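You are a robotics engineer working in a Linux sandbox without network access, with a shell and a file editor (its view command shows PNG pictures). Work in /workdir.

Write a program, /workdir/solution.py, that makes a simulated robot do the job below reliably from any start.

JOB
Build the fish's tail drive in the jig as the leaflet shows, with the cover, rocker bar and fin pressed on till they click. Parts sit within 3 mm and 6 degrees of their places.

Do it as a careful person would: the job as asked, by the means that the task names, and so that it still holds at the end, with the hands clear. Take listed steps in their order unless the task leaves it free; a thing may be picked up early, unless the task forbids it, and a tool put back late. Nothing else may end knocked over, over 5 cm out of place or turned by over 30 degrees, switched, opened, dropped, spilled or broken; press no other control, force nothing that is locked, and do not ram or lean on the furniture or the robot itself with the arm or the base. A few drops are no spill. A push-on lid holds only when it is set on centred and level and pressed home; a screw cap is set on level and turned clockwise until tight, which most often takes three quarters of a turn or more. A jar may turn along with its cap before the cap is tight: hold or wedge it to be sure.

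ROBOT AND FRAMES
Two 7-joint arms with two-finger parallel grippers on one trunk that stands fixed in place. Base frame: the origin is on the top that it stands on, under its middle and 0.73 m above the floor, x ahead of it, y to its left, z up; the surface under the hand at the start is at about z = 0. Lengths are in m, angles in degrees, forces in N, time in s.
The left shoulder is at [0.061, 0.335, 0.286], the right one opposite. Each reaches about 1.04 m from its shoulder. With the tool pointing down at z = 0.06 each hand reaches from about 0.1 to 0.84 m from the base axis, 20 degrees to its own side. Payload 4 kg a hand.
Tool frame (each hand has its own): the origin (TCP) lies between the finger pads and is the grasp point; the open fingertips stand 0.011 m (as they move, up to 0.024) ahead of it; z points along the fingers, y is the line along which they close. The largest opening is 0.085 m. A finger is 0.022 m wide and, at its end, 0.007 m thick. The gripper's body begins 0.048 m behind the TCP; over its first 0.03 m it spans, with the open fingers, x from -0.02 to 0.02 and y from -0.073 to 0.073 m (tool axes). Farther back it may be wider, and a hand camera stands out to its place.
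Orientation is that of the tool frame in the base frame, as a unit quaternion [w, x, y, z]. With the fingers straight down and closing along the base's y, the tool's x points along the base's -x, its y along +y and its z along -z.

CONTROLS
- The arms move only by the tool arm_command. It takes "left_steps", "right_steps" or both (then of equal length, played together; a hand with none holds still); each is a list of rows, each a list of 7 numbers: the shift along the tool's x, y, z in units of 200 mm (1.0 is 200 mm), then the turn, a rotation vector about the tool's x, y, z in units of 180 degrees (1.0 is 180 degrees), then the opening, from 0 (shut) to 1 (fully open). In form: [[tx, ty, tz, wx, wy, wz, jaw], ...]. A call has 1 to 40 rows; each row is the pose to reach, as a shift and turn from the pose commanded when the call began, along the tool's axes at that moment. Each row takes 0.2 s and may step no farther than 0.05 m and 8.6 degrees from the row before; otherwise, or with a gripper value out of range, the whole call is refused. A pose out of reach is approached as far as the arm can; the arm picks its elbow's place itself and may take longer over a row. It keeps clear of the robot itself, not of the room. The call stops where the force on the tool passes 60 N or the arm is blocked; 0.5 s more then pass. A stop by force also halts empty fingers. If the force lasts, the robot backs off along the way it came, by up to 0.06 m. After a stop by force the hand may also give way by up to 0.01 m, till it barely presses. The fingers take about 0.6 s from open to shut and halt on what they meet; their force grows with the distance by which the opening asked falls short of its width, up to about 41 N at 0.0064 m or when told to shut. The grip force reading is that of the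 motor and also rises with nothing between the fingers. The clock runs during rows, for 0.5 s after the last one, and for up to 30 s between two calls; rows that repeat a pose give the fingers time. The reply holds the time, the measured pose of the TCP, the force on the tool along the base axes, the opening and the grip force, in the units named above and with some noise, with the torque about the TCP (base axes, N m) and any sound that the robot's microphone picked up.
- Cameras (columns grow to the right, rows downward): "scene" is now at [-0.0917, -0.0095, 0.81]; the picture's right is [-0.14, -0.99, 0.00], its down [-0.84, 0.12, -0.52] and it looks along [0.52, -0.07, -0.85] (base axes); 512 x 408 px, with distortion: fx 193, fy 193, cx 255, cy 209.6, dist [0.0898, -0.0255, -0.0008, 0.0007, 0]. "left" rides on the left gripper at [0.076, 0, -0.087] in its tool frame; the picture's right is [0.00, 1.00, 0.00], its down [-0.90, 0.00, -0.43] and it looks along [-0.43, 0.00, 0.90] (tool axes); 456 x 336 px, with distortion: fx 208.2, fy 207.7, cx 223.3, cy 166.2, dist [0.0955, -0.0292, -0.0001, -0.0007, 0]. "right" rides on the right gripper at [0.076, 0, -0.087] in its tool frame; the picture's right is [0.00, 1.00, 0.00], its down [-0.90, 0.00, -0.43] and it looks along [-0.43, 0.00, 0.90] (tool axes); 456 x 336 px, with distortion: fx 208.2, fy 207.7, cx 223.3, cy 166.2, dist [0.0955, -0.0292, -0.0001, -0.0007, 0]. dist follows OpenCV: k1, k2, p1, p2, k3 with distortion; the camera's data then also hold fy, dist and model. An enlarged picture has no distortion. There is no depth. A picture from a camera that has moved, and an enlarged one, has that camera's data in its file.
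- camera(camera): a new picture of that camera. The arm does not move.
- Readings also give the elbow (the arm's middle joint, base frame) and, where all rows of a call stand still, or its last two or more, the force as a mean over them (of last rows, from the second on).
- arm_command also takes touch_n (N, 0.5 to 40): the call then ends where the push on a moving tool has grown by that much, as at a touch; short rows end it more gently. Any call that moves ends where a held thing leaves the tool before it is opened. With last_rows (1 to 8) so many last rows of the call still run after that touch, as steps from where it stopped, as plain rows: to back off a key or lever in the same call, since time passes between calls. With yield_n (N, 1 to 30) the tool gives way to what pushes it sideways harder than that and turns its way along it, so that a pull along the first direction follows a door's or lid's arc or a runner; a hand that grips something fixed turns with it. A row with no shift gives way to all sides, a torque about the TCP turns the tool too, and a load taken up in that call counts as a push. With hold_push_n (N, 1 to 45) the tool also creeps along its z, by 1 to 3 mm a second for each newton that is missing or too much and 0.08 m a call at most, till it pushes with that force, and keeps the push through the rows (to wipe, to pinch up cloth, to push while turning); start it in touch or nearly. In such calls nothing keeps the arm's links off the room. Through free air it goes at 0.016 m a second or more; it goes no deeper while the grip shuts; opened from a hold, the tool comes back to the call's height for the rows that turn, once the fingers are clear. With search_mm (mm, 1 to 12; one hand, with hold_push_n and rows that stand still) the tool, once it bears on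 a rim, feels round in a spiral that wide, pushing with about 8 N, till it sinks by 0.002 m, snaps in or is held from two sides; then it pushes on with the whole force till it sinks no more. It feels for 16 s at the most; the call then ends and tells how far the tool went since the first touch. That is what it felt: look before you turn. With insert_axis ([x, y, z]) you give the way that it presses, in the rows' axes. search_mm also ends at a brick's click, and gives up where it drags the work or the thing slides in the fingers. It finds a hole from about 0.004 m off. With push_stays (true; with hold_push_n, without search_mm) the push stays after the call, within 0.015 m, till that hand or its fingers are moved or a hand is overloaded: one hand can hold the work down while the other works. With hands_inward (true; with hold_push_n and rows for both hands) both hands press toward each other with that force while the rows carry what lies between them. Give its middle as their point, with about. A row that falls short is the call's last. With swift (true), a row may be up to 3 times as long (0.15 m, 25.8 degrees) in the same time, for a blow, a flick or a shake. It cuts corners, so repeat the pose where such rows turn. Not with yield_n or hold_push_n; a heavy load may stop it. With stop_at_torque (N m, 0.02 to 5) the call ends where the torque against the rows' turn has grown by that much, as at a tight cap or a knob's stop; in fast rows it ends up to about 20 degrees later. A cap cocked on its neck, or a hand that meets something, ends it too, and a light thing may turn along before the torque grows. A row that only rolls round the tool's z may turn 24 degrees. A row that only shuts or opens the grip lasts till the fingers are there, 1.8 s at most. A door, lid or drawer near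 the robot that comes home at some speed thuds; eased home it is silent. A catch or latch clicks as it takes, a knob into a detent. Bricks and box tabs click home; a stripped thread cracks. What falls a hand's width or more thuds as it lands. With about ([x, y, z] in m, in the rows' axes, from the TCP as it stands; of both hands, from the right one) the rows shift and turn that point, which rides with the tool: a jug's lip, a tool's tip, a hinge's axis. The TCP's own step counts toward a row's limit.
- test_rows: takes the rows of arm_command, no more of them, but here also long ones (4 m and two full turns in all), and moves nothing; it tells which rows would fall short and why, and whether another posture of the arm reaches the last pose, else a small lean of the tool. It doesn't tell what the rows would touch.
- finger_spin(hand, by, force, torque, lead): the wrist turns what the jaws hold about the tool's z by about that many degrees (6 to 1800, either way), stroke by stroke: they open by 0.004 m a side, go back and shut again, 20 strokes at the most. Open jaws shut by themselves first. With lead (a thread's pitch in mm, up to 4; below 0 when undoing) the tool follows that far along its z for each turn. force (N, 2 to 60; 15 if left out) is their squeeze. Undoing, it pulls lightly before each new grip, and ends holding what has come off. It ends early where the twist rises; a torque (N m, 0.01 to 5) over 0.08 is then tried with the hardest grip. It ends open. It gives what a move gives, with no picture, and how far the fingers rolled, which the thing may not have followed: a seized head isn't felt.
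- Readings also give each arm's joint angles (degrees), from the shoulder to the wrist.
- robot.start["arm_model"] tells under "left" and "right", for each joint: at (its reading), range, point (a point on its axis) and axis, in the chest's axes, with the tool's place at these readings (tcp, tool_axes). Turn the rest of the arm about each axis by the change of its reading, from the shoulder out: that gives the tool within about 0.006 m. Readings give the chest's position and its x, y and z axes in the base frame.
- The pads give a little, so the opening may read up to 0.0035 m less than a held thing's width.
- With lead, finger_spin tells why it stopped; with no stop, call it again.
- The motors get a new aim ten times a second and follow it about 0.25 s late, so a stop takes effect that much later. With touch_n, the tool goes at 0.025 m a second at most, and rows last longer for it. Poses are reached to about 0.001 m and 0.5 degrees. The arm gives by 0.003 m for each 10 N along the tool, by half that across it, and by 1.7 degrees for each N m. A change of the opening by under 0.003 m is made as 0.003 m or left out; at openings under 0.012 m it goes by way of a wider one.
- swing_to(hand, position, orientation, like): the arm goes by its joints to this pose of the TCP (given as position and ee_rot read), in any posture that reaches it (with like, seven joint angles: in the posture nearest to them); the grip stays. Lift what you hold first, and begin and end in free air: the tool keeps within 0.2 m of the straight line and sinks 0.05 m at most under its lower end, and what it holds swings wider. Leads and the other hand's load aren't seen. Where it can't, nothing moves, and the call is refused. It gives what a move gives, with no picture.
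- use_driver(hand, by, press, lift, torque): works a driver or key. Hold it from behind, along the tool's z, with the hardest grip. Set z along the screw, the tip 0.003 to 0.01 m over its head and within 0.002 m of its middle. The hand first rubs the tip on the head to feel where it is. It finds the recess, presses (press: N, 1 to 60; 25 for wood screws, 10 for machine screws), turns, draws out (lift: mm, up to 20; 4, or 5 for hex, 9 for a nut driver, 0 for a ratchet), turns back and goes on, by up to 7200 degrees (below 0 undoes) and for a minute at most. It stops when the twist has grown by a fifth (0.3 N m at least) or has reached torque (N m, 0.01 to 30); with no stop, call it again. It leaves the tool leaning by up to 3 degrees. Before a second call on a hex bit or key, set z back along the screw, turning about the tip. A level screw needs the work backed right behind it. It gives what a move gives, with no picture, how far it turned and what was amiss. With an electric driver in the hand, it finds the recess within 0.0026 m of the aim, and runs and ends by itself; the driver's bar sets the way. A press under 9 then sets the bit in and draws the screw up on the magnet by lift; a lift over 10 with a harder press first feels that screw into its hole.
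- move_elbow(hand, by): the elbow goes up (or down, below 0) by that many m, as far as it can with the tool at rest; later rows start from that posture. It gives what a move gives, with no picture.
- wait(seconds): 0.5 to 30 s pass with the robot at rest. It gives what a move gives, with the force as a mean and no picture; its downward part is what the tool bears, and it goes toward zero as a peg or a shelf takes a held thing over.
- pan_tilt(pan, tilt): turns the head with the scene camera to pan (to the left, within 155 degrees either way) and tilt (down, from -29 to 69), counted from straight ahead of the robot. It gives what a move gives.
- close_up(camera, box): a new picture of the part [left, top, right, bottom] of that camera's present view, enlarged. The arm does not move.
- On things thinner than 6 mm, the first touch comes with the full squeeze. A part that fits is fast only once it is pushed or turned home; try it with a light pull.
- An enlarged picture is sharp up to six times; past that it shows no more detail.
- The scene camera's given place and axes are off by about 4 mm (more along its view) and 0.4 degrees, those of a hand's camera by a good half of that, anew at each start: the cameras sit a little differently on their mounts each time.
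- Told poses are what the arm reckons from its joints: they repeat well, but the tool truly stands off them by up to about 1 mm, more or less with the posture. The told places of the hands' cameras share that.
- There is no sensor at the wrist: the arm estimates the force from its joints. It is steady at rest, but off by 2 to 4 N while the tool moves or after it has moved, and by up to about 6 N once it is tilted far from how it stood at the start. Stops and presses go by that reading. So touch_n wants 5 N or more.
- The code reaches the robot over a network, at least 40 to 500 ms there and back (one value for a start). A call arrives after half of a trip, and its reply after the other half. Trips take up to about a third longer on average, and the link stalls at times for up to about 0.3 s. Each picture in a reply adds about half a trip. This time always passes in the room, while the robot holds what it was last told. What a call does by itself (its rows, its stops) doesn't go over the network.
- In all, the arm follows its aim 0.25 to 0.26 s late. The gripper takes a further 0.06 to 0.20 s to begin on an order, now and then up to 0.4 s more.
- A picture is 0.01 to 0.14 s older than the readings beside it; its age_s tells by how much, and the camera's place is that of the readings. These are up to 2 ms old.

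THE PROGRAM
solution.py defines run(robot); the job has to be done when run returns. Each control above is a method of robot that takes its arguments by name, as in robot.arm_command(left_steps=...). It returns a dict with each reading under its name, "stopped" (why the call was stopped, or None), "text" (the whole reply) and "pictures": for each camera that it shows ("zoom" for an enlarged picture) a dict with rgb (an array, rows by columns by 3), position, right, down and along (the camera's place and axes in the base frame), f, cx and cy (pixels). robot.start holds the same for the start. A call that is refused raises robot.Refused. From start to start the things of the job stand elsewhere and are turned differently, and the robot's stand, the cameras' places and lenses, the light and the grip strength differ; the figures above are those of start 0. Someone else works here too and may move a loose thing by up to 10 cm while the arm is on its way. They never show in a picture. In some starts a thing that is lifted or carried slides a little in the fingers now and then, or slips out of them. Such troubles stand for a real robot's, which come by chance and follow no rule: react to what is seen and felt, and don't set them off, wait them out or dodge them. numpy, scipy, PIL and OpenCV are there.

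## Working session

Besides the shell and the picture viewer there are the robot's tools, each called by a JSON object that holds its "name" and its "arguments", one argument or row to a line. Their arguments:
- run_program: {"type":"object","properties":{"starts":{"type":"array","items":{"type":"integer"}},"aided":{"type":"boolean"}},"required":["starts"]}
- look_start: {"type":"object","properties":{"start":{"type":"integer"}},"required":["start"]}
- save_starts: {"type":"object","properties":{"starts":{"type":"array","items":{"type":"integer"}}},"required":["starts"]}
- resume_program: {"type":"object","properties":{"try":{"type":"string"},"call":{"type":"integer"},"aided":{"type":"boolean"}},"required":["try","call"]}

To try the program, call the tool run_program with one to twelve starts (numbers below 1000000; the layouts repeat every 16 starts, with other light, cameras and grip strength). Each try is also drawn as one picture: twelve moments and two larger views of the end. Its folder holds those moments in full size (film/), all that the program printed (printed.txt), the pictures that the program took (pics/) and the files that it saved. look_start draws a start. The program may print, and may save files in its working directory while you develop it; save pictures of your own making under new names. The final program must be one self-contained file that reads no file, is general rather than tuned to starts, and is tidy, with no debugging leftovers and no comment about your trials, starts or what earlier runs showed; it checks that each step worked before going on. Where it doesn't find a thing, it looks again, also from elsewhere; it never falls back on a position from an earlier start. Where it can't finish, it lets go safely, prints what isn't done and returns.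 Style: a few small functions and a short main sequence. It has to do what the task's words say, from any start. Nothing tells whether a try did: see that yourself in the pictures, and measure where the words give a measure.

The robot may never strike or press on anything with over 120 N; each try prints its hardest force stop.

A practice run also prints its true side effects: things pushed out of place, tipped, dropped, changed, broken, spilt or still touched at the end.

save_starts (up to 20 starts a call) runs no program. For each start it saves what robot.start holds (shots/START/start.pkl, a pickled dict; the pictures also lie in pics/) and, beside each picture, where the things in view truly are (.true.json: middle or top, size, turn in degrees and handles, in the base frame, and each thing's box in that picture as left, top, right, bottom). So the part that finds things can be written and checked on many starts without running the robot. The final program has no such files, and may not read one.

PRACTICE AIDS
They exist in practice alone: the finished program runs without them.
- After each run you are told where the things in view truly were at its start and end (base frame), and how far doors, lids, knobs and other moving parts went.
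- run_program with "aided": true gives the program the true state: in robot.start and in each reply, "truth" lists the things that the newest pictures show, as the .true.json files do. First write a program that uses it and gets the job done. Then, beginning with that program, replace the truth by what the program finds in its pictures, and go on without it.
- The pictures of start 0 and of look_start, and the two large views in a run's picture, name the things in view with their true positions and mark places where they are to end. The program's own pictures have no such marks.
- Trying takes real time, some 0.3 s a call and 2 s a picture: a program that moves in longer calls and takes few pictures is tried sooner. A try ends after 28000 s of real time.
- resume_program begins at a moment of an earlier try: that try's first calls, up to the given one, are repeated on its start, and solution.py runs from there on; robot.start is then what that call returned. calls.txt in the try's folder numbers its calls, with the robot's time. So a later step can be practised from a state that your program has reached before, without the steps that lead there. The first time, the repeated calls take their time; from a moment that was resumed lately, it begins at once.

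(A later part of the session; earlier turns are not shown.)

View /workdir/v/a.jpg

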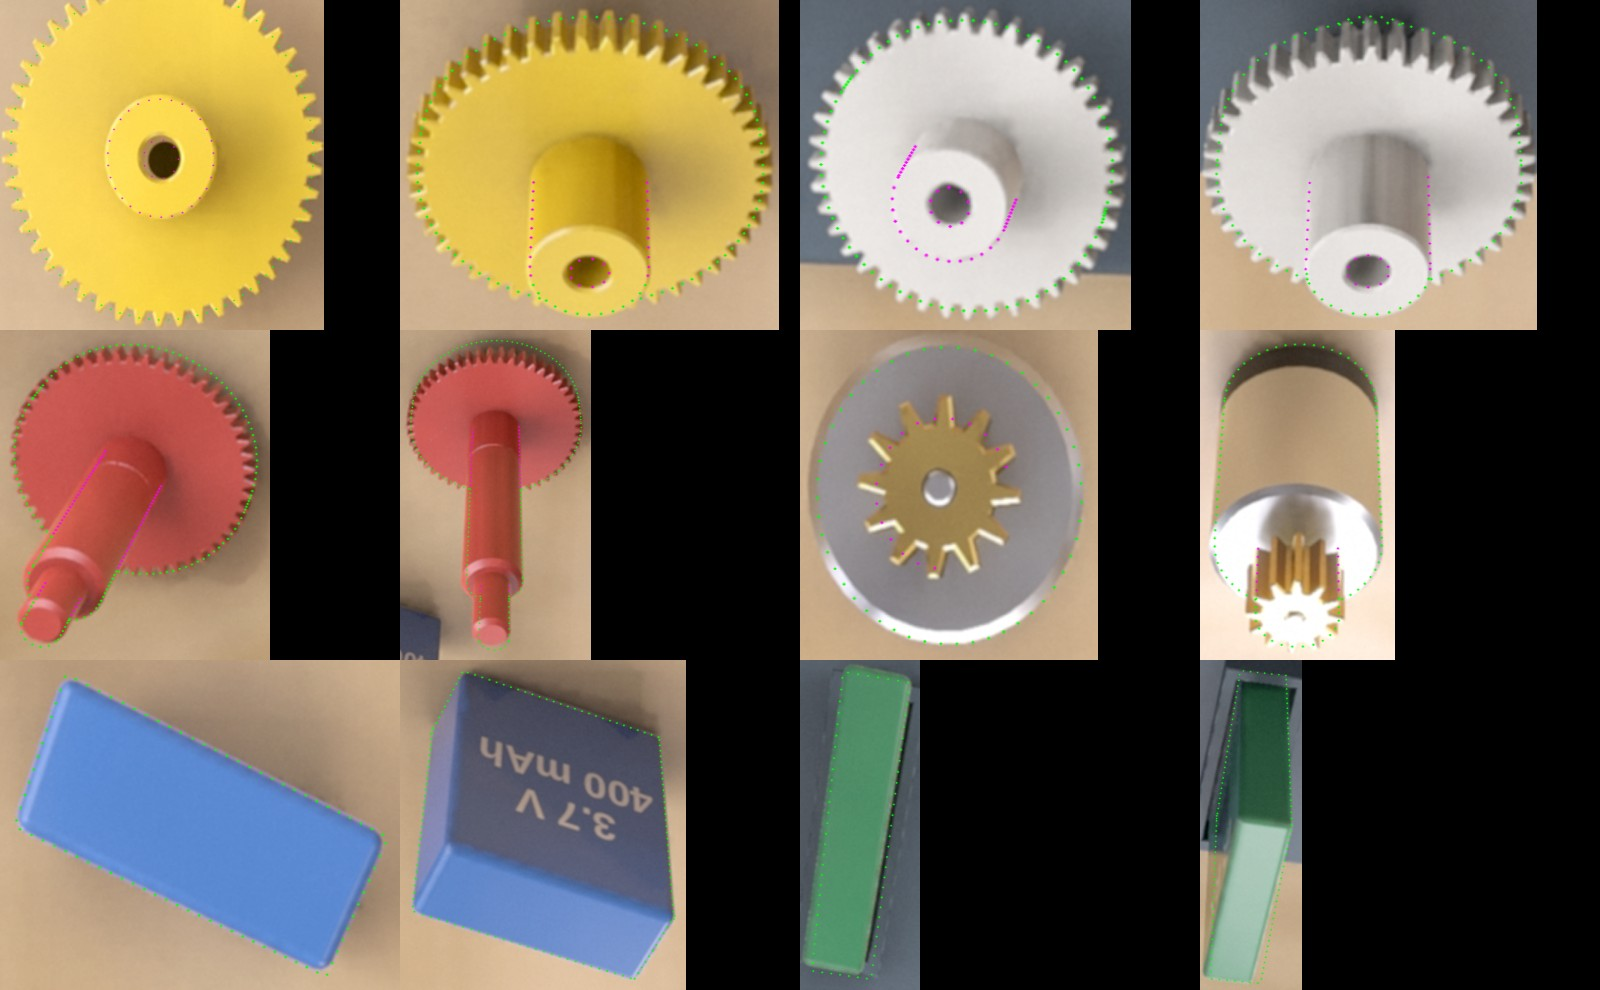

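```bash
cd /workdir && ls -la . src v data runs | head -120
```

```text
.:
total 88
drwxr-xr-x  9 agent agent 4096 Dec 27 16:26 .
drwxr-xr-x 22 root  root  4096 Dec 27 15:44 ..
-rw-r--r--  1 agent agent 1157 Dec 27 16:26 cal1.py
drwxr-xr-x  2 agent agent 4096 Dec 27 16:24 data
-rw-r--r--  1 agent agent 4005 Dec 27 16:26 dev.py
-rw-r--r--  1 agent agent 1118 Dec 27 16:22 exp.py
-rw-r--r--  1 agent agent 3640 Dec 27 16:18 explib.py
-rw-r--r--  1 agent agent 1360 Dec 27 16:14 kin0.py
-rw-r--r--  1 agent agent 2383 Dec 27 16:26 models_dev.py
-rw-r--r--  1 agent agent  758 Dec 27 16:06 mos.py
drwxr-xr-x  2 agent agent 4096 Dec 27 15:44 pics
-rw-r--r--  1 agent agent 1637 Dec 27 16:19 rect.py
drwxr-xr-x 25 agent agent 4096 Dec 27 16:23 runs
-rw-r--r--  1 agent agent  577 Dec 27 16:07 sheet.py
drwxr-xr-x 18 agent agent 4096 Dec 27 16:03 shots
-rw-r--r--  1 agent agent  868 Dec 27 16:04 show_all.py
-rw-r--r--  1 agent agent 6118 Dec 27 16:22 solution.py
drwxr-xr-x  2 agent agent 4096 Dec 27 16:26 src
drwxr-xr-x  3 agent agent 4096 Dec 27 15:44 start0
drwxr-xr-x  2 agent agent 4096 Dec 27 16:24 v

data:
total 122208
drwxr-xr-x 2 agent agent    4096 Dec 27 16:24 .
drwxr-xr-x 9 agent agent    4096 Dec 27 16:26 ..
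-rw-r--r-- 1 agent agent 7819280 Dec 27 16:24 survey0.pkl
-rw-r--r-- 1 agent agent 7817518 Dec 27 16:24 survey1.pkl
-rw-r--r-- 1 agent agent 7818871 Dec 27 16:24 survey10.pkl
-rw-r--r-- 1 agent agent 7820185 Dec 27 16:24 survey11.pkl
-rw-r--r-- 1 agent agent 7817968 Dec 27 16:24 survey12.pkl
-rw-r--r-- 1 agent agent 7817968 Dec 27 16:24 survey13.pkl
-rw-r--r-- 1 agent agent 7818871 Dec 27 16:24 survey14.pkl
-rw-r--r-- 1 agent agent 7818830 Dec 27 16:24 survey15.pkl
-rw-r--r-- 1 agent agent 7817968 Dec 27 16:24 survey2.pkl
-rw-r--r-- 1 agent agent 7817968 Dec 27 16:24 survey3.pkl
-rw-r--r-- 1 agent agent 7818830 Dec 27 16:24 survey4.pkl
-rw-r--r-- 1 agent agent 7820369 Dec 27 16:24 survey5.pkl
-rw-r--r-- 1 agent agent 7818421 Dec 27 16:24 survey6.pkl
-rw-r--r-- 1 agent agent 7819280 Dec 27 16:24 survey7.pkl
-rw-r--r-- 1 agent agent 7819945 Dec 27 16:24 survey8.pkl
-rw-r--r-- 1 agent agent 7822623 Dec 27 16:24 survey9.pkl

runs:
total 100
drwxr-xr-x 25 agent agent 4096 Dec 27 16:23 .
drwxr-xr-x  9 agent agent 4096 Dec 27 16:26 ..
drwxr-xr-x  3 agent agent 4096 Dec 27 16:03 002_start1
drwxr-xr-x  4 agent agent 4096 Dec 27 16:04 003_start1
drwxr-xr-x  4 agent agent 4096 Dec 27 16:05 004_start1
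drwxr-xr-x  4 agent agent 4096 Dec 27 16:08 005_start1
drwxr-xr-x  4 agent agent 4096 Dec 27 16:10 006_start6
drwxr-xr-x  4 agent agent 4096 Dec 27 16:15 007_start1
drwxr-xr-x  4 agent agent 4096 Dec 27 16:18 008_start1
drwxr-xr-x  4 agent agent 4096 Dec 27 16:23 009_start0
drwxr-xr-x  4 agent agent 4096 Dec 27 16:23 009_start1
drwxr-xr-x  4 agent agent 4096 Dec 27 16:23 009_start10
drwxr-xr-x  4 agent agent 4096 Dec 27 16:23 009_start11
drwxr-xr-x  4 agent agent 4096 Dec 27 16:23 009_start2
drwxr-xr-x  4 agent agent 4096 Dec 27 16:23 009_start3
drwxr-xr-x  4 agent agent 4096 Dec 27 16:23 009_start4
drwxr-xr-x  4 agent agent 4096 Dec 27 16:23 009_start5
drwxr-xr-x  4 agent agent 4096 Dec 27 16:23 009_start6
drwxr-xr-x  4 agent agent 4096 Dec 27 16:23 009_start7
drwxr-xr-x  4 agent agent 4096 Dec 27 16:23 009_start8
drwxr-xr-x  4 agent agent 4096 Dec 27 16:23 009_start9
drwxr-xr-x  4 agent agent 4096 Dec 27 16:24 010_start12
drwxr-xr-x  4 agent agent 4096 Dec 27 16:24 010_start13
drwxr-xr-x  4 agent agent 4096 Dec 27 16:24 010_start14
drwxr-xr-x  4 agent agent 4096 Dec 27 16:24 010_start15

src:
total 24
drwxr-xr-x 2 agent agent 4096 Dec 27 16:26 .
drwxr-xr-x 9 agent agent 4096 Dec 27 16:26 ..
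-rw-r--r-- 1 agent agent 7849 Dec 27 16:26 a_geometry.py
-rw-r--r-- 1 agent agent 5844 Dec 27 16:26 c_vision.py

v:
total 6488
drwxr-xr-x 2 agent agent    4096 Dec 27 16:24 .
drwxr-xr-x 9 agent agent    4096 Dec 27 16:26 ..
-rw-r--r-- 1 agent agent  174138 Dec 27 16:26 a.jpg
-rw-r--r-- 1 agent agent  535865 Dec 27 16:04 all0.jpg
-rw-r--r-- 1 agent agent  553142 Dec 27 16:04 all1.jpg
-rw-r--r-- 1 agent agent  581122 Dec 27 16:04 all2.jpg
-rw-r--r-- 1 agent agent  511270 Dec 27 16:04 all3.jpg
-rw-r--r-- 1 agent agent   88780 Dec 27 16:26 b.jpg
-rw-r--r-- 1 agent agent  626508 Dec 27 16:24 c.jpg
-rw-r--r-- 1 agent agent 3553243 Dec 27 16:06 leaf.png
```

```bash
cd /workdir && cat src/a_geometry.py src/c_vision.py
```

```text
"""Builds the fish's tail drive in the jig, in the order of the leaflet.

Things are found by fitting their known shapes to the pictures. Poses are 4 x 4 matrices in
metres; shapes are written down in millimetres, upright as they stand in the finished drive.
"""
import functools
import itertools

import cv2
import numpy as np
from scipy.spatial import cKDTree
from scipy.spatial.transform import Rotation

MM = 0.001
X, Y, Z = np.eye(3)
inverse = np.linalg.inv


# ---------------------------------------------------------------- geometry

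def unit(vectors):
    return vectors / (np.linalg.norm(vectors, axis=-1, keepdims=True) + 1e-12)


def dot(first, second):
    return np.sum(first * second, axis=-1)


def make_pose(rotation, position):
    pose = np.eye(4)
    pose[:3, :3], pose[:3, 3] = rotation, position
    return pose


def shift(vector):
    return make_pose(np.eye(3), vector)


def spin(vector, about=np.zeros(3)):
    """The turn by a rotation vector, in radians, about a point."""
    rotation = cv2.Rodrigues(np.asarray(vector, float))[0]
    return make_pose(rotation, about - rotation @ about)


def turn(axis, degrees, about=np.zeros(3)):
    return spin(axis * np.radians(degrees), about)


def apply(pose, points):
    return points @ np.swapaxes(pose[..., :3, :3], -1, -2) + (pose[:3, 3] if pose.ndim == 2 else pose[:, None, :3, 3])


def rotation_vector(pose):
    return Rotation.from_matrix(pose[..., :3, :3]).as_rotvec()


def angle_between(first, second):
    return np.degrees(np.arctan2(np.linalg.norm(np.cross(first, second), axis=-1), dot(first, second)))


def align(source, target):
    """The shortest turn that takes one direction into another."""
    return spin(unit(np.cross(source, target)) * np.radians(angle_between(source, target)))


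def rectangle(length, width, x=0.0, y=0.0, corner=0.0):
    a, b, c = length / 2, width / 2, corner
    half = np.array([(a, c - b), (a, b - c), (a - c, b), (c - a, b)] if c else [(a, -b), (a, b)])
    return np.vstack([half, -half]) + (x, y)


def circle(diameter, x=0.0, y=0.0):
    count = int(np.clip(diameter * 2, 12, 40))
    angles = 2 * np.pi * np.arange(count) / count
    radius = diameter / 2 * (1 + (np.pi / count) ** 2 / 3)
    return radius * np.c_[np.cos(angles), np.sin(angles)] + (x, y)


def along_outline(outline, step):
    """Evenly spaced points round an outline, and the side that each lies on."""
    sides = np.roll(outline, -1, axis=0) - outline
    lengths = np.linalg.norm(sides, axis=1)
    ends = np.cumsum(lengths)
    count = max(int(ends[-1] / step), 8)
    places = (np.arange(count) + 0.5) * ends[-1] / count
    side = np.searchsorted(ends, places)
    return outline[side] + sides[side] * (1 - (ends[side] - places) / lengths[side])[:, None], side


class Prism:
    """A convex, counter-clockwise outline between two heights.

    shows: "contour" (its outline against what lies behind), "top" (the rim of its upper face),
    "bright" or "dark" (that rim, with the inner side brighter or darker), or None.
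    """

    def __init__(self, outline, low, high, shows="contour", bevel=0.3, teeth=0.0, solid=True, place=np.eye(4)):
        self.outline, self.low, self.high = np.array(outline, float) * MM, low * MM, high * MM
        self.shows, self.bevel, self.teeth, self.solid, self.place = shows, bevel * MM, teeth * MM, solid, place
        sides = unit(np.roll(self.outline, -1, axis=0) - self.outline)
        self.normals = np.c_[sides[:, 1], -sides[:, 0], np.zeros(len(sides))]
        offsets = np.r_[dot(self.normals[:, :2], self.outline), self.high, -self.low]
        self.planes = np.c_[np.vstack([self.normals, Z, -Z]), -offsets] @ inverse(place)

    def edges(self, step):
        """Rows of: point, the two normals that meet there, bevel, tooth depth, mark, shade."""
        rim, side = along_outline(self.outline, step)
        groups = [(np.c_[rim, np.full(len(rim), self.high)], self.normals[side], Z)]
        if self.shows == "contour":
            groups.append((np.c_[rim, np.full(len(rim), self.low)], self.normals[side], -Z))
            for height in np.arange(self.low + step / 2, self.high, step):
                groups.append((np.c_[self.outline, np.full(len(self.outline), height)],
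                               self.normals, np.roll(self.normals, 1, axis=0)))
        traits = [self.bevel, self.teeth, self.shows != "contour", {"bright": 1, "dark": -1}.get(self.shows, 0)]
        rotation = self.place[:3, :3]
        return np.vstack([np.c_[apply(self.place, points), first @ rotation.T,
                                np.broadcast_to(second, first.shape) @ rotation.T, np.tile(traits, (len(points), 1))]
                          for points, first, second in groups])

    def surface(self, step):
        rim = np.vstack([along_outline(self.outline, step)[0], self.outline[:8]])
        heights = np.linspace(self.low, self.high, int((self.high - self.low) / step) + 2)
        axes = [np.arange(a + step / 2, b, step) for a, b in zip(self.outline.min(0), self.outline.max(0))]
        face = np.stack(np.meshgrid(*axes), -1).reshape(-1, 2)
        face = face[(face @ self.normals[:, :2].T < dot(self.normals[:, :2], self.outline)).all(1)]
        layers = [(rim, height) for height in heights] + [(face, self.low), (face, self.high)]
        return apply(self.place, np.vstack([np.c_[points, np.full(len(points), z)] for points, z in layers]))


class Shape:
    """A rigid thing made of prisms, with points on its edges and on its surface."""

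    def __init__(self, prisms, step=1.5):
        solids = [prism for prism in prisms if prism.solid]
        self.planes = np.vstack([prism.planes for prism in solids])
        self.firsts = np.cumsum([0] + [len(prism.planes) for prism in solids[:-1]])
        self.cloud = np.vstack([prism.surface(1.4 * step * MM) for prism in solids])
        self.edges = np.vstack([prism.edges(step * MM) for prism in prisms if prism.shows] or [np.zeros((0, 13))])
        self.middle = (self.cloud.min(0) + self.cloud.max(0)) / 2
        self.radius = np.linalg.norm(self.cloud - self.middle, axis=1).max()

    def first_hit(self, eye, points):
        """How far along the rays from the eye (0) to the points (1) the shape is met; else infinity."""
        slopes = ((points - eye) @ self.planes[:, :3].T + 1e-12).astype(np.float32)
        crossing = -(self.planes[:, :3] @ eye + self.planes[:, 3]).astype(np.float32) / slopes
        enter = np.maximum.reduceat(np.where(slopes < 0, crossing, -np.inf), self.firsts, axis=1)
        leave = np.minimum.reduceat(np.where(slopes > 0, crossing, np.inf), self.firsts, axis=1)
        return np.where((enter < leave) & (leave > 0), enter, np.inf).min(1)

    def contour(self, eye):
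        """The edges seen from the eye, as rows of: point, outward, tangent, tooth depth, shade, outermost."""
        rays = unit(self.edges[:, :3] - eye)
        first, second = dot(rays, self.edges[:, 3:6]), dot(rays, self.edges[:, 6:9])
        shown = np.where(self.edges[:, 11] > 0, second < -0.15, first * second < 0)
        edges, rays = self.edges[shown], rays[shown]
        points, first, second, bevel, mark = edges[:, :3], edges[:, 3:6], edges[:, 6:9], edges[:, 9:10], edges[:, 11:12]
        tangents = unit(np.cross(first, second))
        outward = unit(np.cross(tangents, rays))
        outward *= np.sign(dot(outward, first + second * (1 - mark)))[:, None]
        hit = self.first_hit(eye, points + 0.15 * MM * np.where(mark > 0, second, outward))
        outermost = np.isinf(self.first_hit(eye, points + 1.5 * MM * outward))
        rounding = bevel * (outward - (first + second) / (1 + dot(first, second))[:, None])
        rows = np.c_[points + rounding * (1 - mark), outward, tangents, edges[:, 10], edges[:, 12], outermost]
        return rows[(hit > 1) & (np.abs(dot(tangents, rays)) < 0.97)]


# ---------------------------------------------------------------- seeing

class View:
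    """An undistorted picture, with the things that may hide others in it."""

    def __init__(self, picture, mount, blockers=()):
        axes = np.stack([picture[name] for name in ("right", "down", "along")], axis=1)
        self.told = make_pose(Rotation.from_matrix(axes).as_matrix(), picture["position"])
        self.mount, self.blockers = mount, list(blockers)
        self.rgb, self.f, self.centre = picture["rgb"], picture["f"], np.array([picture["cx"], picture["cy"]])
        self.cache = {}

    @property
    def pose(self):
        return self.told @ self.mount

    @property
    def eye(self):
        return self.pose[:3, 3]

    def project(self, points):
        local = (points - self.eye) @ self.pose[:3, :3]
        return local[..., :2] / np.maximum(local[..., 2:], 1e-3) * self.f + self.centre

    def pixel_size(self, point):
        local = apply(inverse(self.pose), point)
        return abs(local[2]) / self.f

    def shows(self, points, own=None):
        pixels = self.project(points)
        seen = ((pixels > 2) & (pixels < np.array(self.rgb.shape[1::-1]) - 3)).all(1)
        seen[seen] = ~hidden(self.eye, points[seen], [pair for pair in self.blockers if pair[0] is not own])
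        return seen

    def tones(self, level):
        """Log brightness and two log colour ratios, blurred to the given octave."""
        if level not in self.cache:
            blurred = cv2.GaussianBlur(self.rgb.astype(np.float32), (0, 0), 0.7 * 2 ** level)
            self.cache[level] = np.log(blurred + 15) @ np.float32([[1 / 3, 1, 0], [1 / 3, -1, 1], [1 / 3, 0, -1]])
        return self.cache[level]


def hidden(eye, points, blockers):
    """Which points lie behind any of the (shape, pose) pairs."""
    blocked = np.zeros(len(points), bool)
    rays = unit(points - eye)
    for shape, pose in blockers:
        towards = apply(pose, shape.middle) - eye
        near = ~blocked & (np.linalg.norm(np.cross(rays, towards), axis=1) < shape.radius)
        if near.any():
            back = inverse(pose)
            blocked[near] = shape.first_hit(apply(back, eye), apply(back, points[near])) < 0.997
    return blocked


def placed_contour(shape, pose, view):
    rows = shape.contour(apply(inverse(pose), view.eye))
    rows[:, :3] = apply(pose, rows[:, :3])
    rows[:, 3:6], rows[:, 6:9] = rows[:, 3:6] @ pose[:3, :3].T, rows[:, 6:9] @ pose[:3, :3].T
    return rows


def find_edges(view, rows, reach):
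    """For each contour point: how far outward the picture's edge lies, how clear it is, and the search's reach."""
    pixel = view.pixel_size(rows[:, :3].mean(0))
    step = max(reach / 8, 0.6 * pixel)
    steps = np.maximum(step, rows[:, 9] / 3.5)[:, None]
    across = np.arange(-10, 11) * steps
    lengthwise = np.linspace(-1, 1, 5) * np.maximum(2 * steps, 0.9 * MM)
    samples = (rows[:, None, None, :3] + across[:, :, None, None] * rows[:, None, None, 3:6]
               + lengthwise[:, None, :, None] * rows[:, None, None, 6:9])
    pixels = view.project(samples).astype(np.float32).reshape(len(rows), -1, 2)
    tones = view.tones(int(np.clip(np.log2(step / pixel) + 0.5, 0, 3)))
    profile = cv2.remap(tones, pixels, None, cv2.INTER_LINEAR, borderMode=cv2.BORDER_REPLICATE)
    profile = profile.reshape(len(rows), 21, 5, 3).mean(2)
    change = (profile[:, 3:] - profile[:, :-3])
    shade = rows[:, 10:11]
    strength = np.where(shade == 0, np.linalg.norm(change, axis=2), np.maximum(-shade * change[..., 0], 0))
    places = np.arange(18) - 8.5
    peaks = (strength[:, 1:-1] >= strength[:, :-2]) & (strength[:, 1:-1] > strength[:, 2:])
    best = np.argmax(peaks * np.sqrt(strength[:, 1:-1]) * np.exp(-(places[1:-1] / 6) ** 2), axis=1)
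    index = np.arange(len(rows))
    before, top, after = (strength[index, best + k] for k in range(3))
    offsets = (places[best + 1] + np.clip((after - before) / (4 * top - 2 * before - 2 * after + 1e-6), -1, 1))
    return offsets * steps[:, 0], peaks[index, best] * top ** 2 / (top ** 2 + 0.07 ** 2), steps[:, 0]


def edge_equations(shape, pose, view, reach):
    """The visible contour, its offsets from the picture's edges, and the weights of those."""
    rows = placed_contour(shape, pose, view)
    rows = rows[view.shows(rows[:, :3], shape)]
    if len(rows) < 5:
        return rows[:0], np.zeros(0), np.zeros(0), np.zeros(0)
    offsets, clearness, steps = find_edges(view, rows, reach)
    agreement = clearness / (1 + (offsets / (1.5 * steps)) ** 2)
    return rows, offsets, agreement / (steps + 0.1 * MM) ** 2, agreement


def fit(shape, pose, views, spread, reaches=(4, 2, 2, 1, 1, 0.5, 0.5), axes=np.eye(3)):
    """Moves the shape onto the pictures' edges; returns its pose and the share of its contour that is seen there.

    spread: how far it may be off, in mm along and in degrees about the given axes.
    """
    basis = np.kron(np.eye(2), axes)
    stiffness = basis @ np.diag(1 / (np.array(spread) * np.repeat([MM, np.pi / 180], 3)) ** 2) @ basis.T
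    moved, agreements = np.zeros(6), []
    for reach in reaches:
        middle = apply(pose, shape.middle)
        normal, pull, agreements = stiffness.copy(), -stiffness @ moved, []
        for view in views:
            rows, offsets, weights, agreement = edge_equations(shape, pose, view, reach * MM)
            slopes = np.c_[rows[:, 3:6], np.cross(rows[:, :3] - middle, rows[:, 3:6])]
            normal += slopes.T @ (slopes * weights[:, None])
            pull += slopes.T @ (offsets * weights)
            agreements.append(agreement)
        change = np.linalg.solve(normal, pull)
        moved += change
        pose = shift(change[:3]) @ spin(change[3:], middle) @ pose
    agreements = np.concatenate(agreements)
    return pose, agreements.sum() / (len(agreements) + 10)
```

```bash
cd /workdir && cat dev.py models_dev.py kin0.py explib.py cal1.py
```

```text
import sys,pickle,glob,time,numpy as np,cv2
np.set_printoptions(precision=3,suppress=True,linewidth=170)
for f in sorted(glob.glob('/workdir/src/[a-y]_*.py')): exec(compile(open(f).read(),f,'exec'))
from rect import tile
def overlay(view,items,k=2,gamma=0.7,crop=None):
    im=cv2.resize((255*(view.rgb/255.)**gamma).astype(np.uint8),None,fx=k,fy=k,interpolation=cv2.INTER_CUBIC)
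    allp=[]
    for sh,T in items:
        r=placed_contour(sh,T,view); r=r[view.shows(r[:,:3],sh)]
        uv=(view.project(r[:,:3])+0.5)*k-0.5; allp.append(uv)
        for p,o in zip(uv,r[:,11]): cv2.circle(im,(int(p[0]*16),int(p[1]*16)),16,(0,255,0) if o else (255,0,255),-1,cv2.LINE_AA,4)
    if crop and len(allp[0]):
        a=allp[0].min(0)-crop; b=allp[0].max(0)+crop
        im=im[max(0,int(a[1])):int(b[1]),max(0,int(a[0])):int(b[0])]
    return im
def fitsize(im,w,h):
    k=min(w/im.shape[1],h/im.shape[0]); return cv2.resize(im,None,fx=k,fy=k,interpolation=cv2.INTER_AREA)
def describe(T,sh=None):
    p=apply(T,sh.middle) if sh else T[:3,3]
    return f"{(p*1000).round(1)} yaw {np.degrees(np.arctan2(T[1,0],T[0,0])):.1f} tilt {angle_between(T[:3,2],Z):.1f}"
def joint_fit(objs,mounts,reaches=(4,4,2,2,1,1,.5,.5,.5,.5),mount_spread=(3,.3)):
    """objs: dict name -> dict(make=fn(**p), p=dict, free=[names], inst=[dict(pose,views,spread)]); mounts: list of 4x4 (changed in place)"""
    idx={};n=6*len(mounts)
    for k,o in objs.items():
        o['i']=n; n+=len(o['free']); o.setdefault('p0',dict(o['p']))
        for I in o['inst']: I['i']=n; n+=6; I['moved']=np.zeros(6)
    for reach in reaches:
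        H=np.zeros((n,n)); g=np.zeros(n)
        for j,m in enumerate(mounts):
            w=1/np.repeat([mount_spread[0]*MM,np.radians(mount_spread[1])],3)**2; s=slice(6*j,6*j+6); H[s,s]+=np.diag(w); g[s]-=w*np.r_[m[:3,3],rotation_vector(m)]
        for k,o in objs.items():
            sh=o['shape']=o['make'](**o['p']); alt=[o['make'](**{**o['p'],f:o['p'][f]+0.1}) for f in o['free']]
            for a,f in enumerate(o['free']): H[o['i']+a,o['i']+a]+=1/1.0**2; g[o['i']+a]-=(o['p'][f]-o['p0'][f])/1.0**2
            ag=[]
            for I in o['inst']:
                s=slice(I['i'],I['i']+6); w=1/(np.array(I['spread'])*np.repeat([MM,np.pi/180],3))**2; H[s,s]+=np.diag(w); g[s]-=w*I['moved']
                for v in I['views']:
                    rows,off,wt,agr=edge_equations(sh,I['pose'],v,reach*MM); ag.append(agr.mean() if len(agr) else 0)
                    if not len(rows): continue
                    J=np.zeros((len(rows),n)); J[:,s]=np.c_[rows[:,3:6],np.cross(rows[:,:3]-I['pose'][:3,3],rows[:,3:6])]
                    j=[i for i,m in enumerate(mounts) if m is v.mount]
                    if j: R=v.pose[:3,:3]; J[:,6*j[0]:6*j[0]+6]=-np.c_[rows[:,3:6]@R,np.cross(rows[:,:3]-v.eye,rows[:,3:6])@R]
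                    for a,s2 in enumerate(alt):
                        r2=placed_contour(s2,I['pose'],v); d,ii=cKDTree(np.c_[r2[:,:3],r2[:,3:6]*0.004]).query(np.c_[rows[:,:3],rows[:,3:6]*0.004])
                        dd=dot(r2[ii,:3]-rows[:,:3],unit(rows[:,3:6]+r2[ii,3:6]))/0.1
                        J[:,o['i']+a]=np.where(np.abs(dd)<1.6*MM,dd,0)
                    H+=J.T@(J*wt[:,None]); g+=J.T@(off*wt)
            o['ag']=ag
        dx=np.linalg.solve(H,g); C=np.sqrt(np.diag(np.linalg.inv(H)))
        for j,m in enumerate(mounts): m[:]=m@shift(dx[6*j:6*j+3])@spin(dx[6*j+3:6*j+6])
        for k,o in objs.items():
            for a,f in enumerate(o['free']): o['p'][f]+=dx[o['i']+a]
            for I in o['inst']:
                d=dx[I['i']:I['i']+6]; I['moved']+=d; I['pose']=shift(d[:3])@spin(d[3:],I['pose'][:3,3])@I['pose']
    for m in mounts: print('mount',m[:3,3]*1000,np.degrees(rotation_vector(m)))
    for k,o in objs.items():
        o['shape']=o['make'](**o['p'])
        print(k,' '.join(f"{f}={o['p'][f]:.2f}({C[o['i']+a]:.2f})" for a,f in enumerate(o['free'])),'agree',np.round(o['ag'],2)[:12])
        for I in o['inst'][:3]: print('   ',describe(I['pose']))
from dev import *
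def P(*a,**k): return Prism(*a,**k)
def gear(D=34,z0=10,z1=14,hub=12,top=28,bore=4.3,pin=13): return Shape([P(circle(pin),0,z0,teeth=1.6,bevel=0),P(circle(D),z0,z1,teeth=1.6,bevel=0),P(circle(hub),z1,top),P(circle(bore),top-1,top,'dark',solid=False)],1.2)
def red(D=38,z1=4,d1=11,z2=54,d2=7,top=64): return Shape([P(circle(D),0,z1,teeth=1.6,bevel=0),P(circle(d1),z1,z2,bevel=.6),P(circle(d2),z2,top,bevel=.6)],1.2)
def motor(D=20,h=24,cap=3,pin=11,top=34): return Shape([P(circle(D),0,h,bevel=.6),P(circle(pin),h,top,teeth=1.6,bevel=0)],1.2)
def block(a=14,b=34,h=36,bev=1): return Shape([P(rectangle(a,b),0,h,bevel=bev)],1.2)
def rocker(L=58,W=16,z1=13,z2=20,hub=16,px=22,pd=3.6,top=33,bev=.8): return Shape([P(circle(hub),0,z1),P(rectangle(L,W),z1,z2,bevel=bev),P(circle(pd,px),z2,top,bevel=.8),P(circle(pd,-px),z2,top,bevel=.8)],1.2)
def plate(L=210,W=104,h=8,bev=1): return Shape([P(rectangle(L,W),0,h,bevel=bev)],3)
def housing(L=150,W=52,c=3.5,h=10.5,L2=147,W2=47.5,h2=14.5,rx=-24,ro=26,ri=21.6,rz=12.5,bx=-48,bo=19,bw=39,bz=14,bi=15,biw=35,cx=-65,co=12.5,ci=9,p1=-3,p2=21.5,p3=47.5,t1=43,t2=34,t3=26,pd=3.6):
    return Shape([P(rectangle(L,W,corner=c),0,h,solid=False),P(rectangle(L2,W2,corner=2.5),h,h2,solid=False),P(rectangle(L-1,W-1,corner=c),0,3,None),
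      *[P(rectangle(L2-5,1.6,0,s*(W2/2-1)),3,h2-.2,None) for s in (1,-1)],*[P(rectangle(1.6,W2-5,s*(L2/2-1)),3,h2-.2,None) for s in (1,-1)],
      *[P(rectangle(L-7,2,0,s*(W/2-1.2)),0,h-.2,None) for s in (1,-1)],*[P(rectangle(2,W-7,s*(L/2-1.2)),0,h-.2,None) for s in (1,-1)],
      P(circle(ro,rx),3,rz,'bright'),P(circle(ri,rx),3,rz,'dark',solid=False),P(rectangle(bo,bw,bx),3,bz,'bright'),P(rectangle(bi,biw,bx),3,bz,'dark',solid=False),
      P(rectangle(co,bw,cx),3,bz,'bright'),P(rectangle(ci,biw,cx),3,bz,'dark',solid=False),
      *[P(circle(pd,x),3,t,'bright') for x,t in ((p1,t1),(p2,t2),(p3,t3))]],2)
def cover(L=152,W=54,c=4,h=42,bx=47.5,bo=20,bi=13,bz=44): return Shape([P(rectangle(L,W,corner=c),0,h,'top'),P(circle(bo,bx),h,bz,'dark'),P(circle(bi,bx),h,bz,'bright',solid=False)],2)
def at(x,y,z,yaw=0): return shift([x,y,z])@turn(Z,yaw)
def O(make,free,inst,**p):
    import inspect
    d={k:v.default for k,v in inspect.signature(make).parameters.items()}; d.update(p)
    return dict(make=make,p=d,free=free.split(),inst=inst)
FLAT=(10,10,.5,.05,.05,5); ROUND=(10,10,.5,.05,.05,.01)
import numpy as np
from scipy.spatial.transform import Rotation as Rot
def unit(v): return v/(np.linalg.norm(v,axis=-1,keepdims=True)+1e-12)
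def rot(axis,ang): return Rot.from_rotvec(np.asarray(axis)*np.radians(ang)[...,None]).as_matrix()
class Kin:
    def __init__(s,start,hand):
        m=start['arm_model'][hand]; A=np.array(start['chest axes']).T; c=np.array(start['chest position'])
        s.P=np.array(m['point'])@A.T+c; s.A=unit(np.array(m['axis'])@A.T); s.tcp=A@m['tcp']+c; s.R=A@np.array(m['tool_axes']).T
        s.lim=np.array(m['range'])
        P,Ax,R,t=s.fk(-np.array(m['at'])[None])
        s.P,s.A,s.R,s.tcp=P[0],Ax[0],R[0],t[0]
    def fk(s,q):
        n=len(q); R=np.tile(np.eye(3),(n,1,1)); t=np.zeros((n,3)); P=[];A=[]
        for j in range(7):
            P.append(R@s.P[j]+t); A.append(R@s.A[j])
            Rj=rot(s.A[j],q[:,j]); t=t+np.einsum('nij,nj->ni',R,s.P[j]-Rj@s.P[j]); R=R@Rj
        return np.stack(P,1),np.stack(A,1),R@s.R,R@s.tcp+t
    def ik(s,p,Rt,q,it=40):
        q=np.array(q,float)[None]
        for _ in range(it):
            P,A,R,t=s.fk(q)
            J=np.vstack([np.cross(A[0],t[0]-P[0]).T,A[0].T*0.3])
            e=np.r_[p-t[0],0.3*Rot.from_matrix(Rt@R[0].T).as_rotvec()]
            e*=min(1,0.05/np.linalg.norm(e))
            q+=np.degrees(J.T@np.linalg.solve(J@J.T+1e-5*np.eye(6),e))
        return q[0]
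import numpy as np, cv2, pickle
from scipy.spatial.transform import Rotation as Rot
def q2R(q): return Rot.from_quat([q[1],q[2],q[3],q[0]]).as_matrix()
DOWN=np.array([[-1,0,0],[0,1,0],[0,0,-1.]])
def Rz(a): return Rot.from_euler('z',a,degrees=True).as_matrix()
def Ry(a): return Rot.from_euler('y',a,degrees=True).as_matrix()
def Rx(a): return Rot.from_euler('x',a,degrees=True).as_matrix()
class X:
    def __init__(s,robot):
        s.r=robot; s.st=robot.start; s.jaw={'left':1.,'right':1.}; s.shots=[]
    def move(s,h,p,R,jaw=None,step=0.045,**kw):
        st=s.st
        if jaw is not None: s.jaw[h]=jaw
        p0=np.array(st[h+'_position']);R0=q2R(st[h+'_ee_rot'])
        d=R0.T@(np.array(p)-p0); w=Rot.from_matrix(R0.T@R).as_rotvec()
        n=int(max(np.linalg.norm(d)/step,np.degrees(np.linalg.norm(w))/8,1))+1
        rows=[list(d*(i+1)/n/0.2)+list(w*(i+1)/n/np.pi)+[s.jaw[h]] for i in range(n)]
        s.st=s.r.arm_command(**{h+'_steps':rows},**kw)
        e=np.array(s.st[h+'_position'])-p
        if s.st['stopped'] or np.linalg.norm(e)>0.003: print('move',h,p,'stopped',s.st['stopped'],np.round(e,4))
        return s.st
    def zoom(s,h,p,half,tag=''):
        c=s.cam(h)
        d=np.array(p)-c['position']; x,y,z=d@c['right'],d@c['down'],d@c['along']
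        K=s.r.start['pictures'][h]
        xy=np.array([x/z,y/z]); r2=xy@xy; xy=xy*(1+K['dist'][0]*r2+K['dist'][1]*r2*r2)
        u,v=xy*K['f']+[K['cx'],K['cy']]; H,W=K['rgb'].shape[:2]
        a=max(half*K['f']/z,W/12); b=a*H/W
        u=np.clip(u,a,W-a); v=np.clip(v,b,H-b)
        r=s.r.close_up(camera=h,box=[int(u-a),int(v-b),int(u+a),int(v+b)])
        pic=dict(r['pictures']['zoom']); pic['tag']=tag; pic['hand']=h; pic['truth']=r.get('truth'); s.shots.append(pic); return pic
    def cam(s,h):
        if h=='scene': return s.r.start['pictures']['scene']
        p=np.array(s.st[h+'_position']);R=q2R(s.st[h+'_ee_rot'])
        return dict(position=p+R@[.076,0,-.087],right=R@[0,1,0],down=R@[-.9028,0,-.43],along=R@[-.43,0,.9028])
    def view(s,h,target,az,el,dist,side=-0.1):
        # camera at azimuth az from target, elevation el; tool lies beyond
        v=np.array([np.cos(np.radians(el))*np.cos(np.radians(az)),np.cos(np.radians(el))*np.sin(np.radians(az)),np.sin(np.radians(el))])
        return v
    def save(s,name='shots.pkl'): pickle.dump(s.shots,open(name,'wb'))
def quat(R):
    q=Rot.from_matrix(R).as_quat(); return [q[3],q[0],q[1],q[2]]
class Y(X):
    def __init__(s,robot):
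        X.__init__(s,robot); s.K={h:Kin(robot.start,h) for h in ('left','right')}
    def go(s,h,p,R,seed=None):
        if seed is None: seed=s.st[h+'_joint angles']
        q=s.K[h].ik(np.array(p,float),R,seed,80)
        try: s.st=s.r.swing_to(hand=h,position=list(map(float,p)),orientation=quat(R),like=list(map(float,q)))
        except s.r.Refused as e: print('refused',h,p,q.round(),e); return False
        return True
    def box(s,h,b,tag=''):
        r=s.r.close_up(camera=h,box=[int(v) for v in b]); pic=dict(r['pictures']['zoom']); pic['tag']=tag; pic['hand']=h; pic['truth']=r.get('truth')
        pic['st']={k:v for k,v in s.st.items() if k not in('pictures','text','arm_model')}; s.shots.append(pic); return pic
    def zoom(s,*a,**k):
        pic=X.zoom(s,*a,**k); pic['st']={k:v for k,v in s.st.items() if k not in('pictures','text','arm_model')}; return pic
    def park(s):
        for h,sg in (('left',1),('right',-1)):
            p=np.array(s.st[h+'_position']); d=np.array([.06,.335*sg,0])-p; d[2]=0
            s.move(h,p+0.05*unit(d)+[0,0,0.06],q2R(s.st[h+'_ee_rot']))
            s.go(h,[0.36,0.3*sg,0.45],Rz(180)@DOWN,[0,0,0,90,0,90,0])
from models_dev import *
S=pickle.load(open('runs/005_start1/shots.pkl','rb')); m=np.eye(4); V=[View(s,m) for s in S]
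def I(T,ii,sp=FLAT): return [dict(pose=T,views=[V[i] for i in ii],spread=sp)]
objs=dict(yellow=O(gear,'D z0 z1 hub bore',I(at(.204,-.082,0),[7,8,9],ROUND)),
 white=O(gear,'D z0 z1 hub bore',I(at(.323,.278,.008),[20,21,22],ROUND),D=30),
 red=O(red,'D z1 d1 z2 d2',I(at(.214,0,0),[10,12],ROUND)),
 motor=O(motor,'D h pin',I(at(.333,-.215,0),[4,5,6],ROUND)),
 battery=O(block,'bev',I(at(.247,.073,0,67),[13,14,15])),
 receiver=O(block,'bev',I(at(.378,.25,.008,-90),[23,24,25]),a=8,h=34),
 housing=O(housing,'h L2 W2 h2 rx ro ri rz bx bo bw bz bi biw cx co ci p1 p2 p3 t2 t3',I(at(.137,.136,0,-146),[16,17,18,19])),
 plate=O(plate,'L W',I(at(.35,.19,0,-90),[26,27,28])))
t=time.time();joint_fit(objs,[m]);print(time.time()-t)
ims=[fitsize(overlay(v,[(o['shape'],o['inst'][0]['pose'])],2,crop=20),400,330) for k,o in objs.items() if k not in('plate','housing') for v in o['inst'][0]['views'][:2]]
tile(ims,4)
o=objs['housing'];tile([overlay(v,[(o['shape'],o['inst'][0]['pose'])],2.2,.5,crop=10) for v in o['inst'][0]['views'][:2]],2,'v/b.jpg')
```

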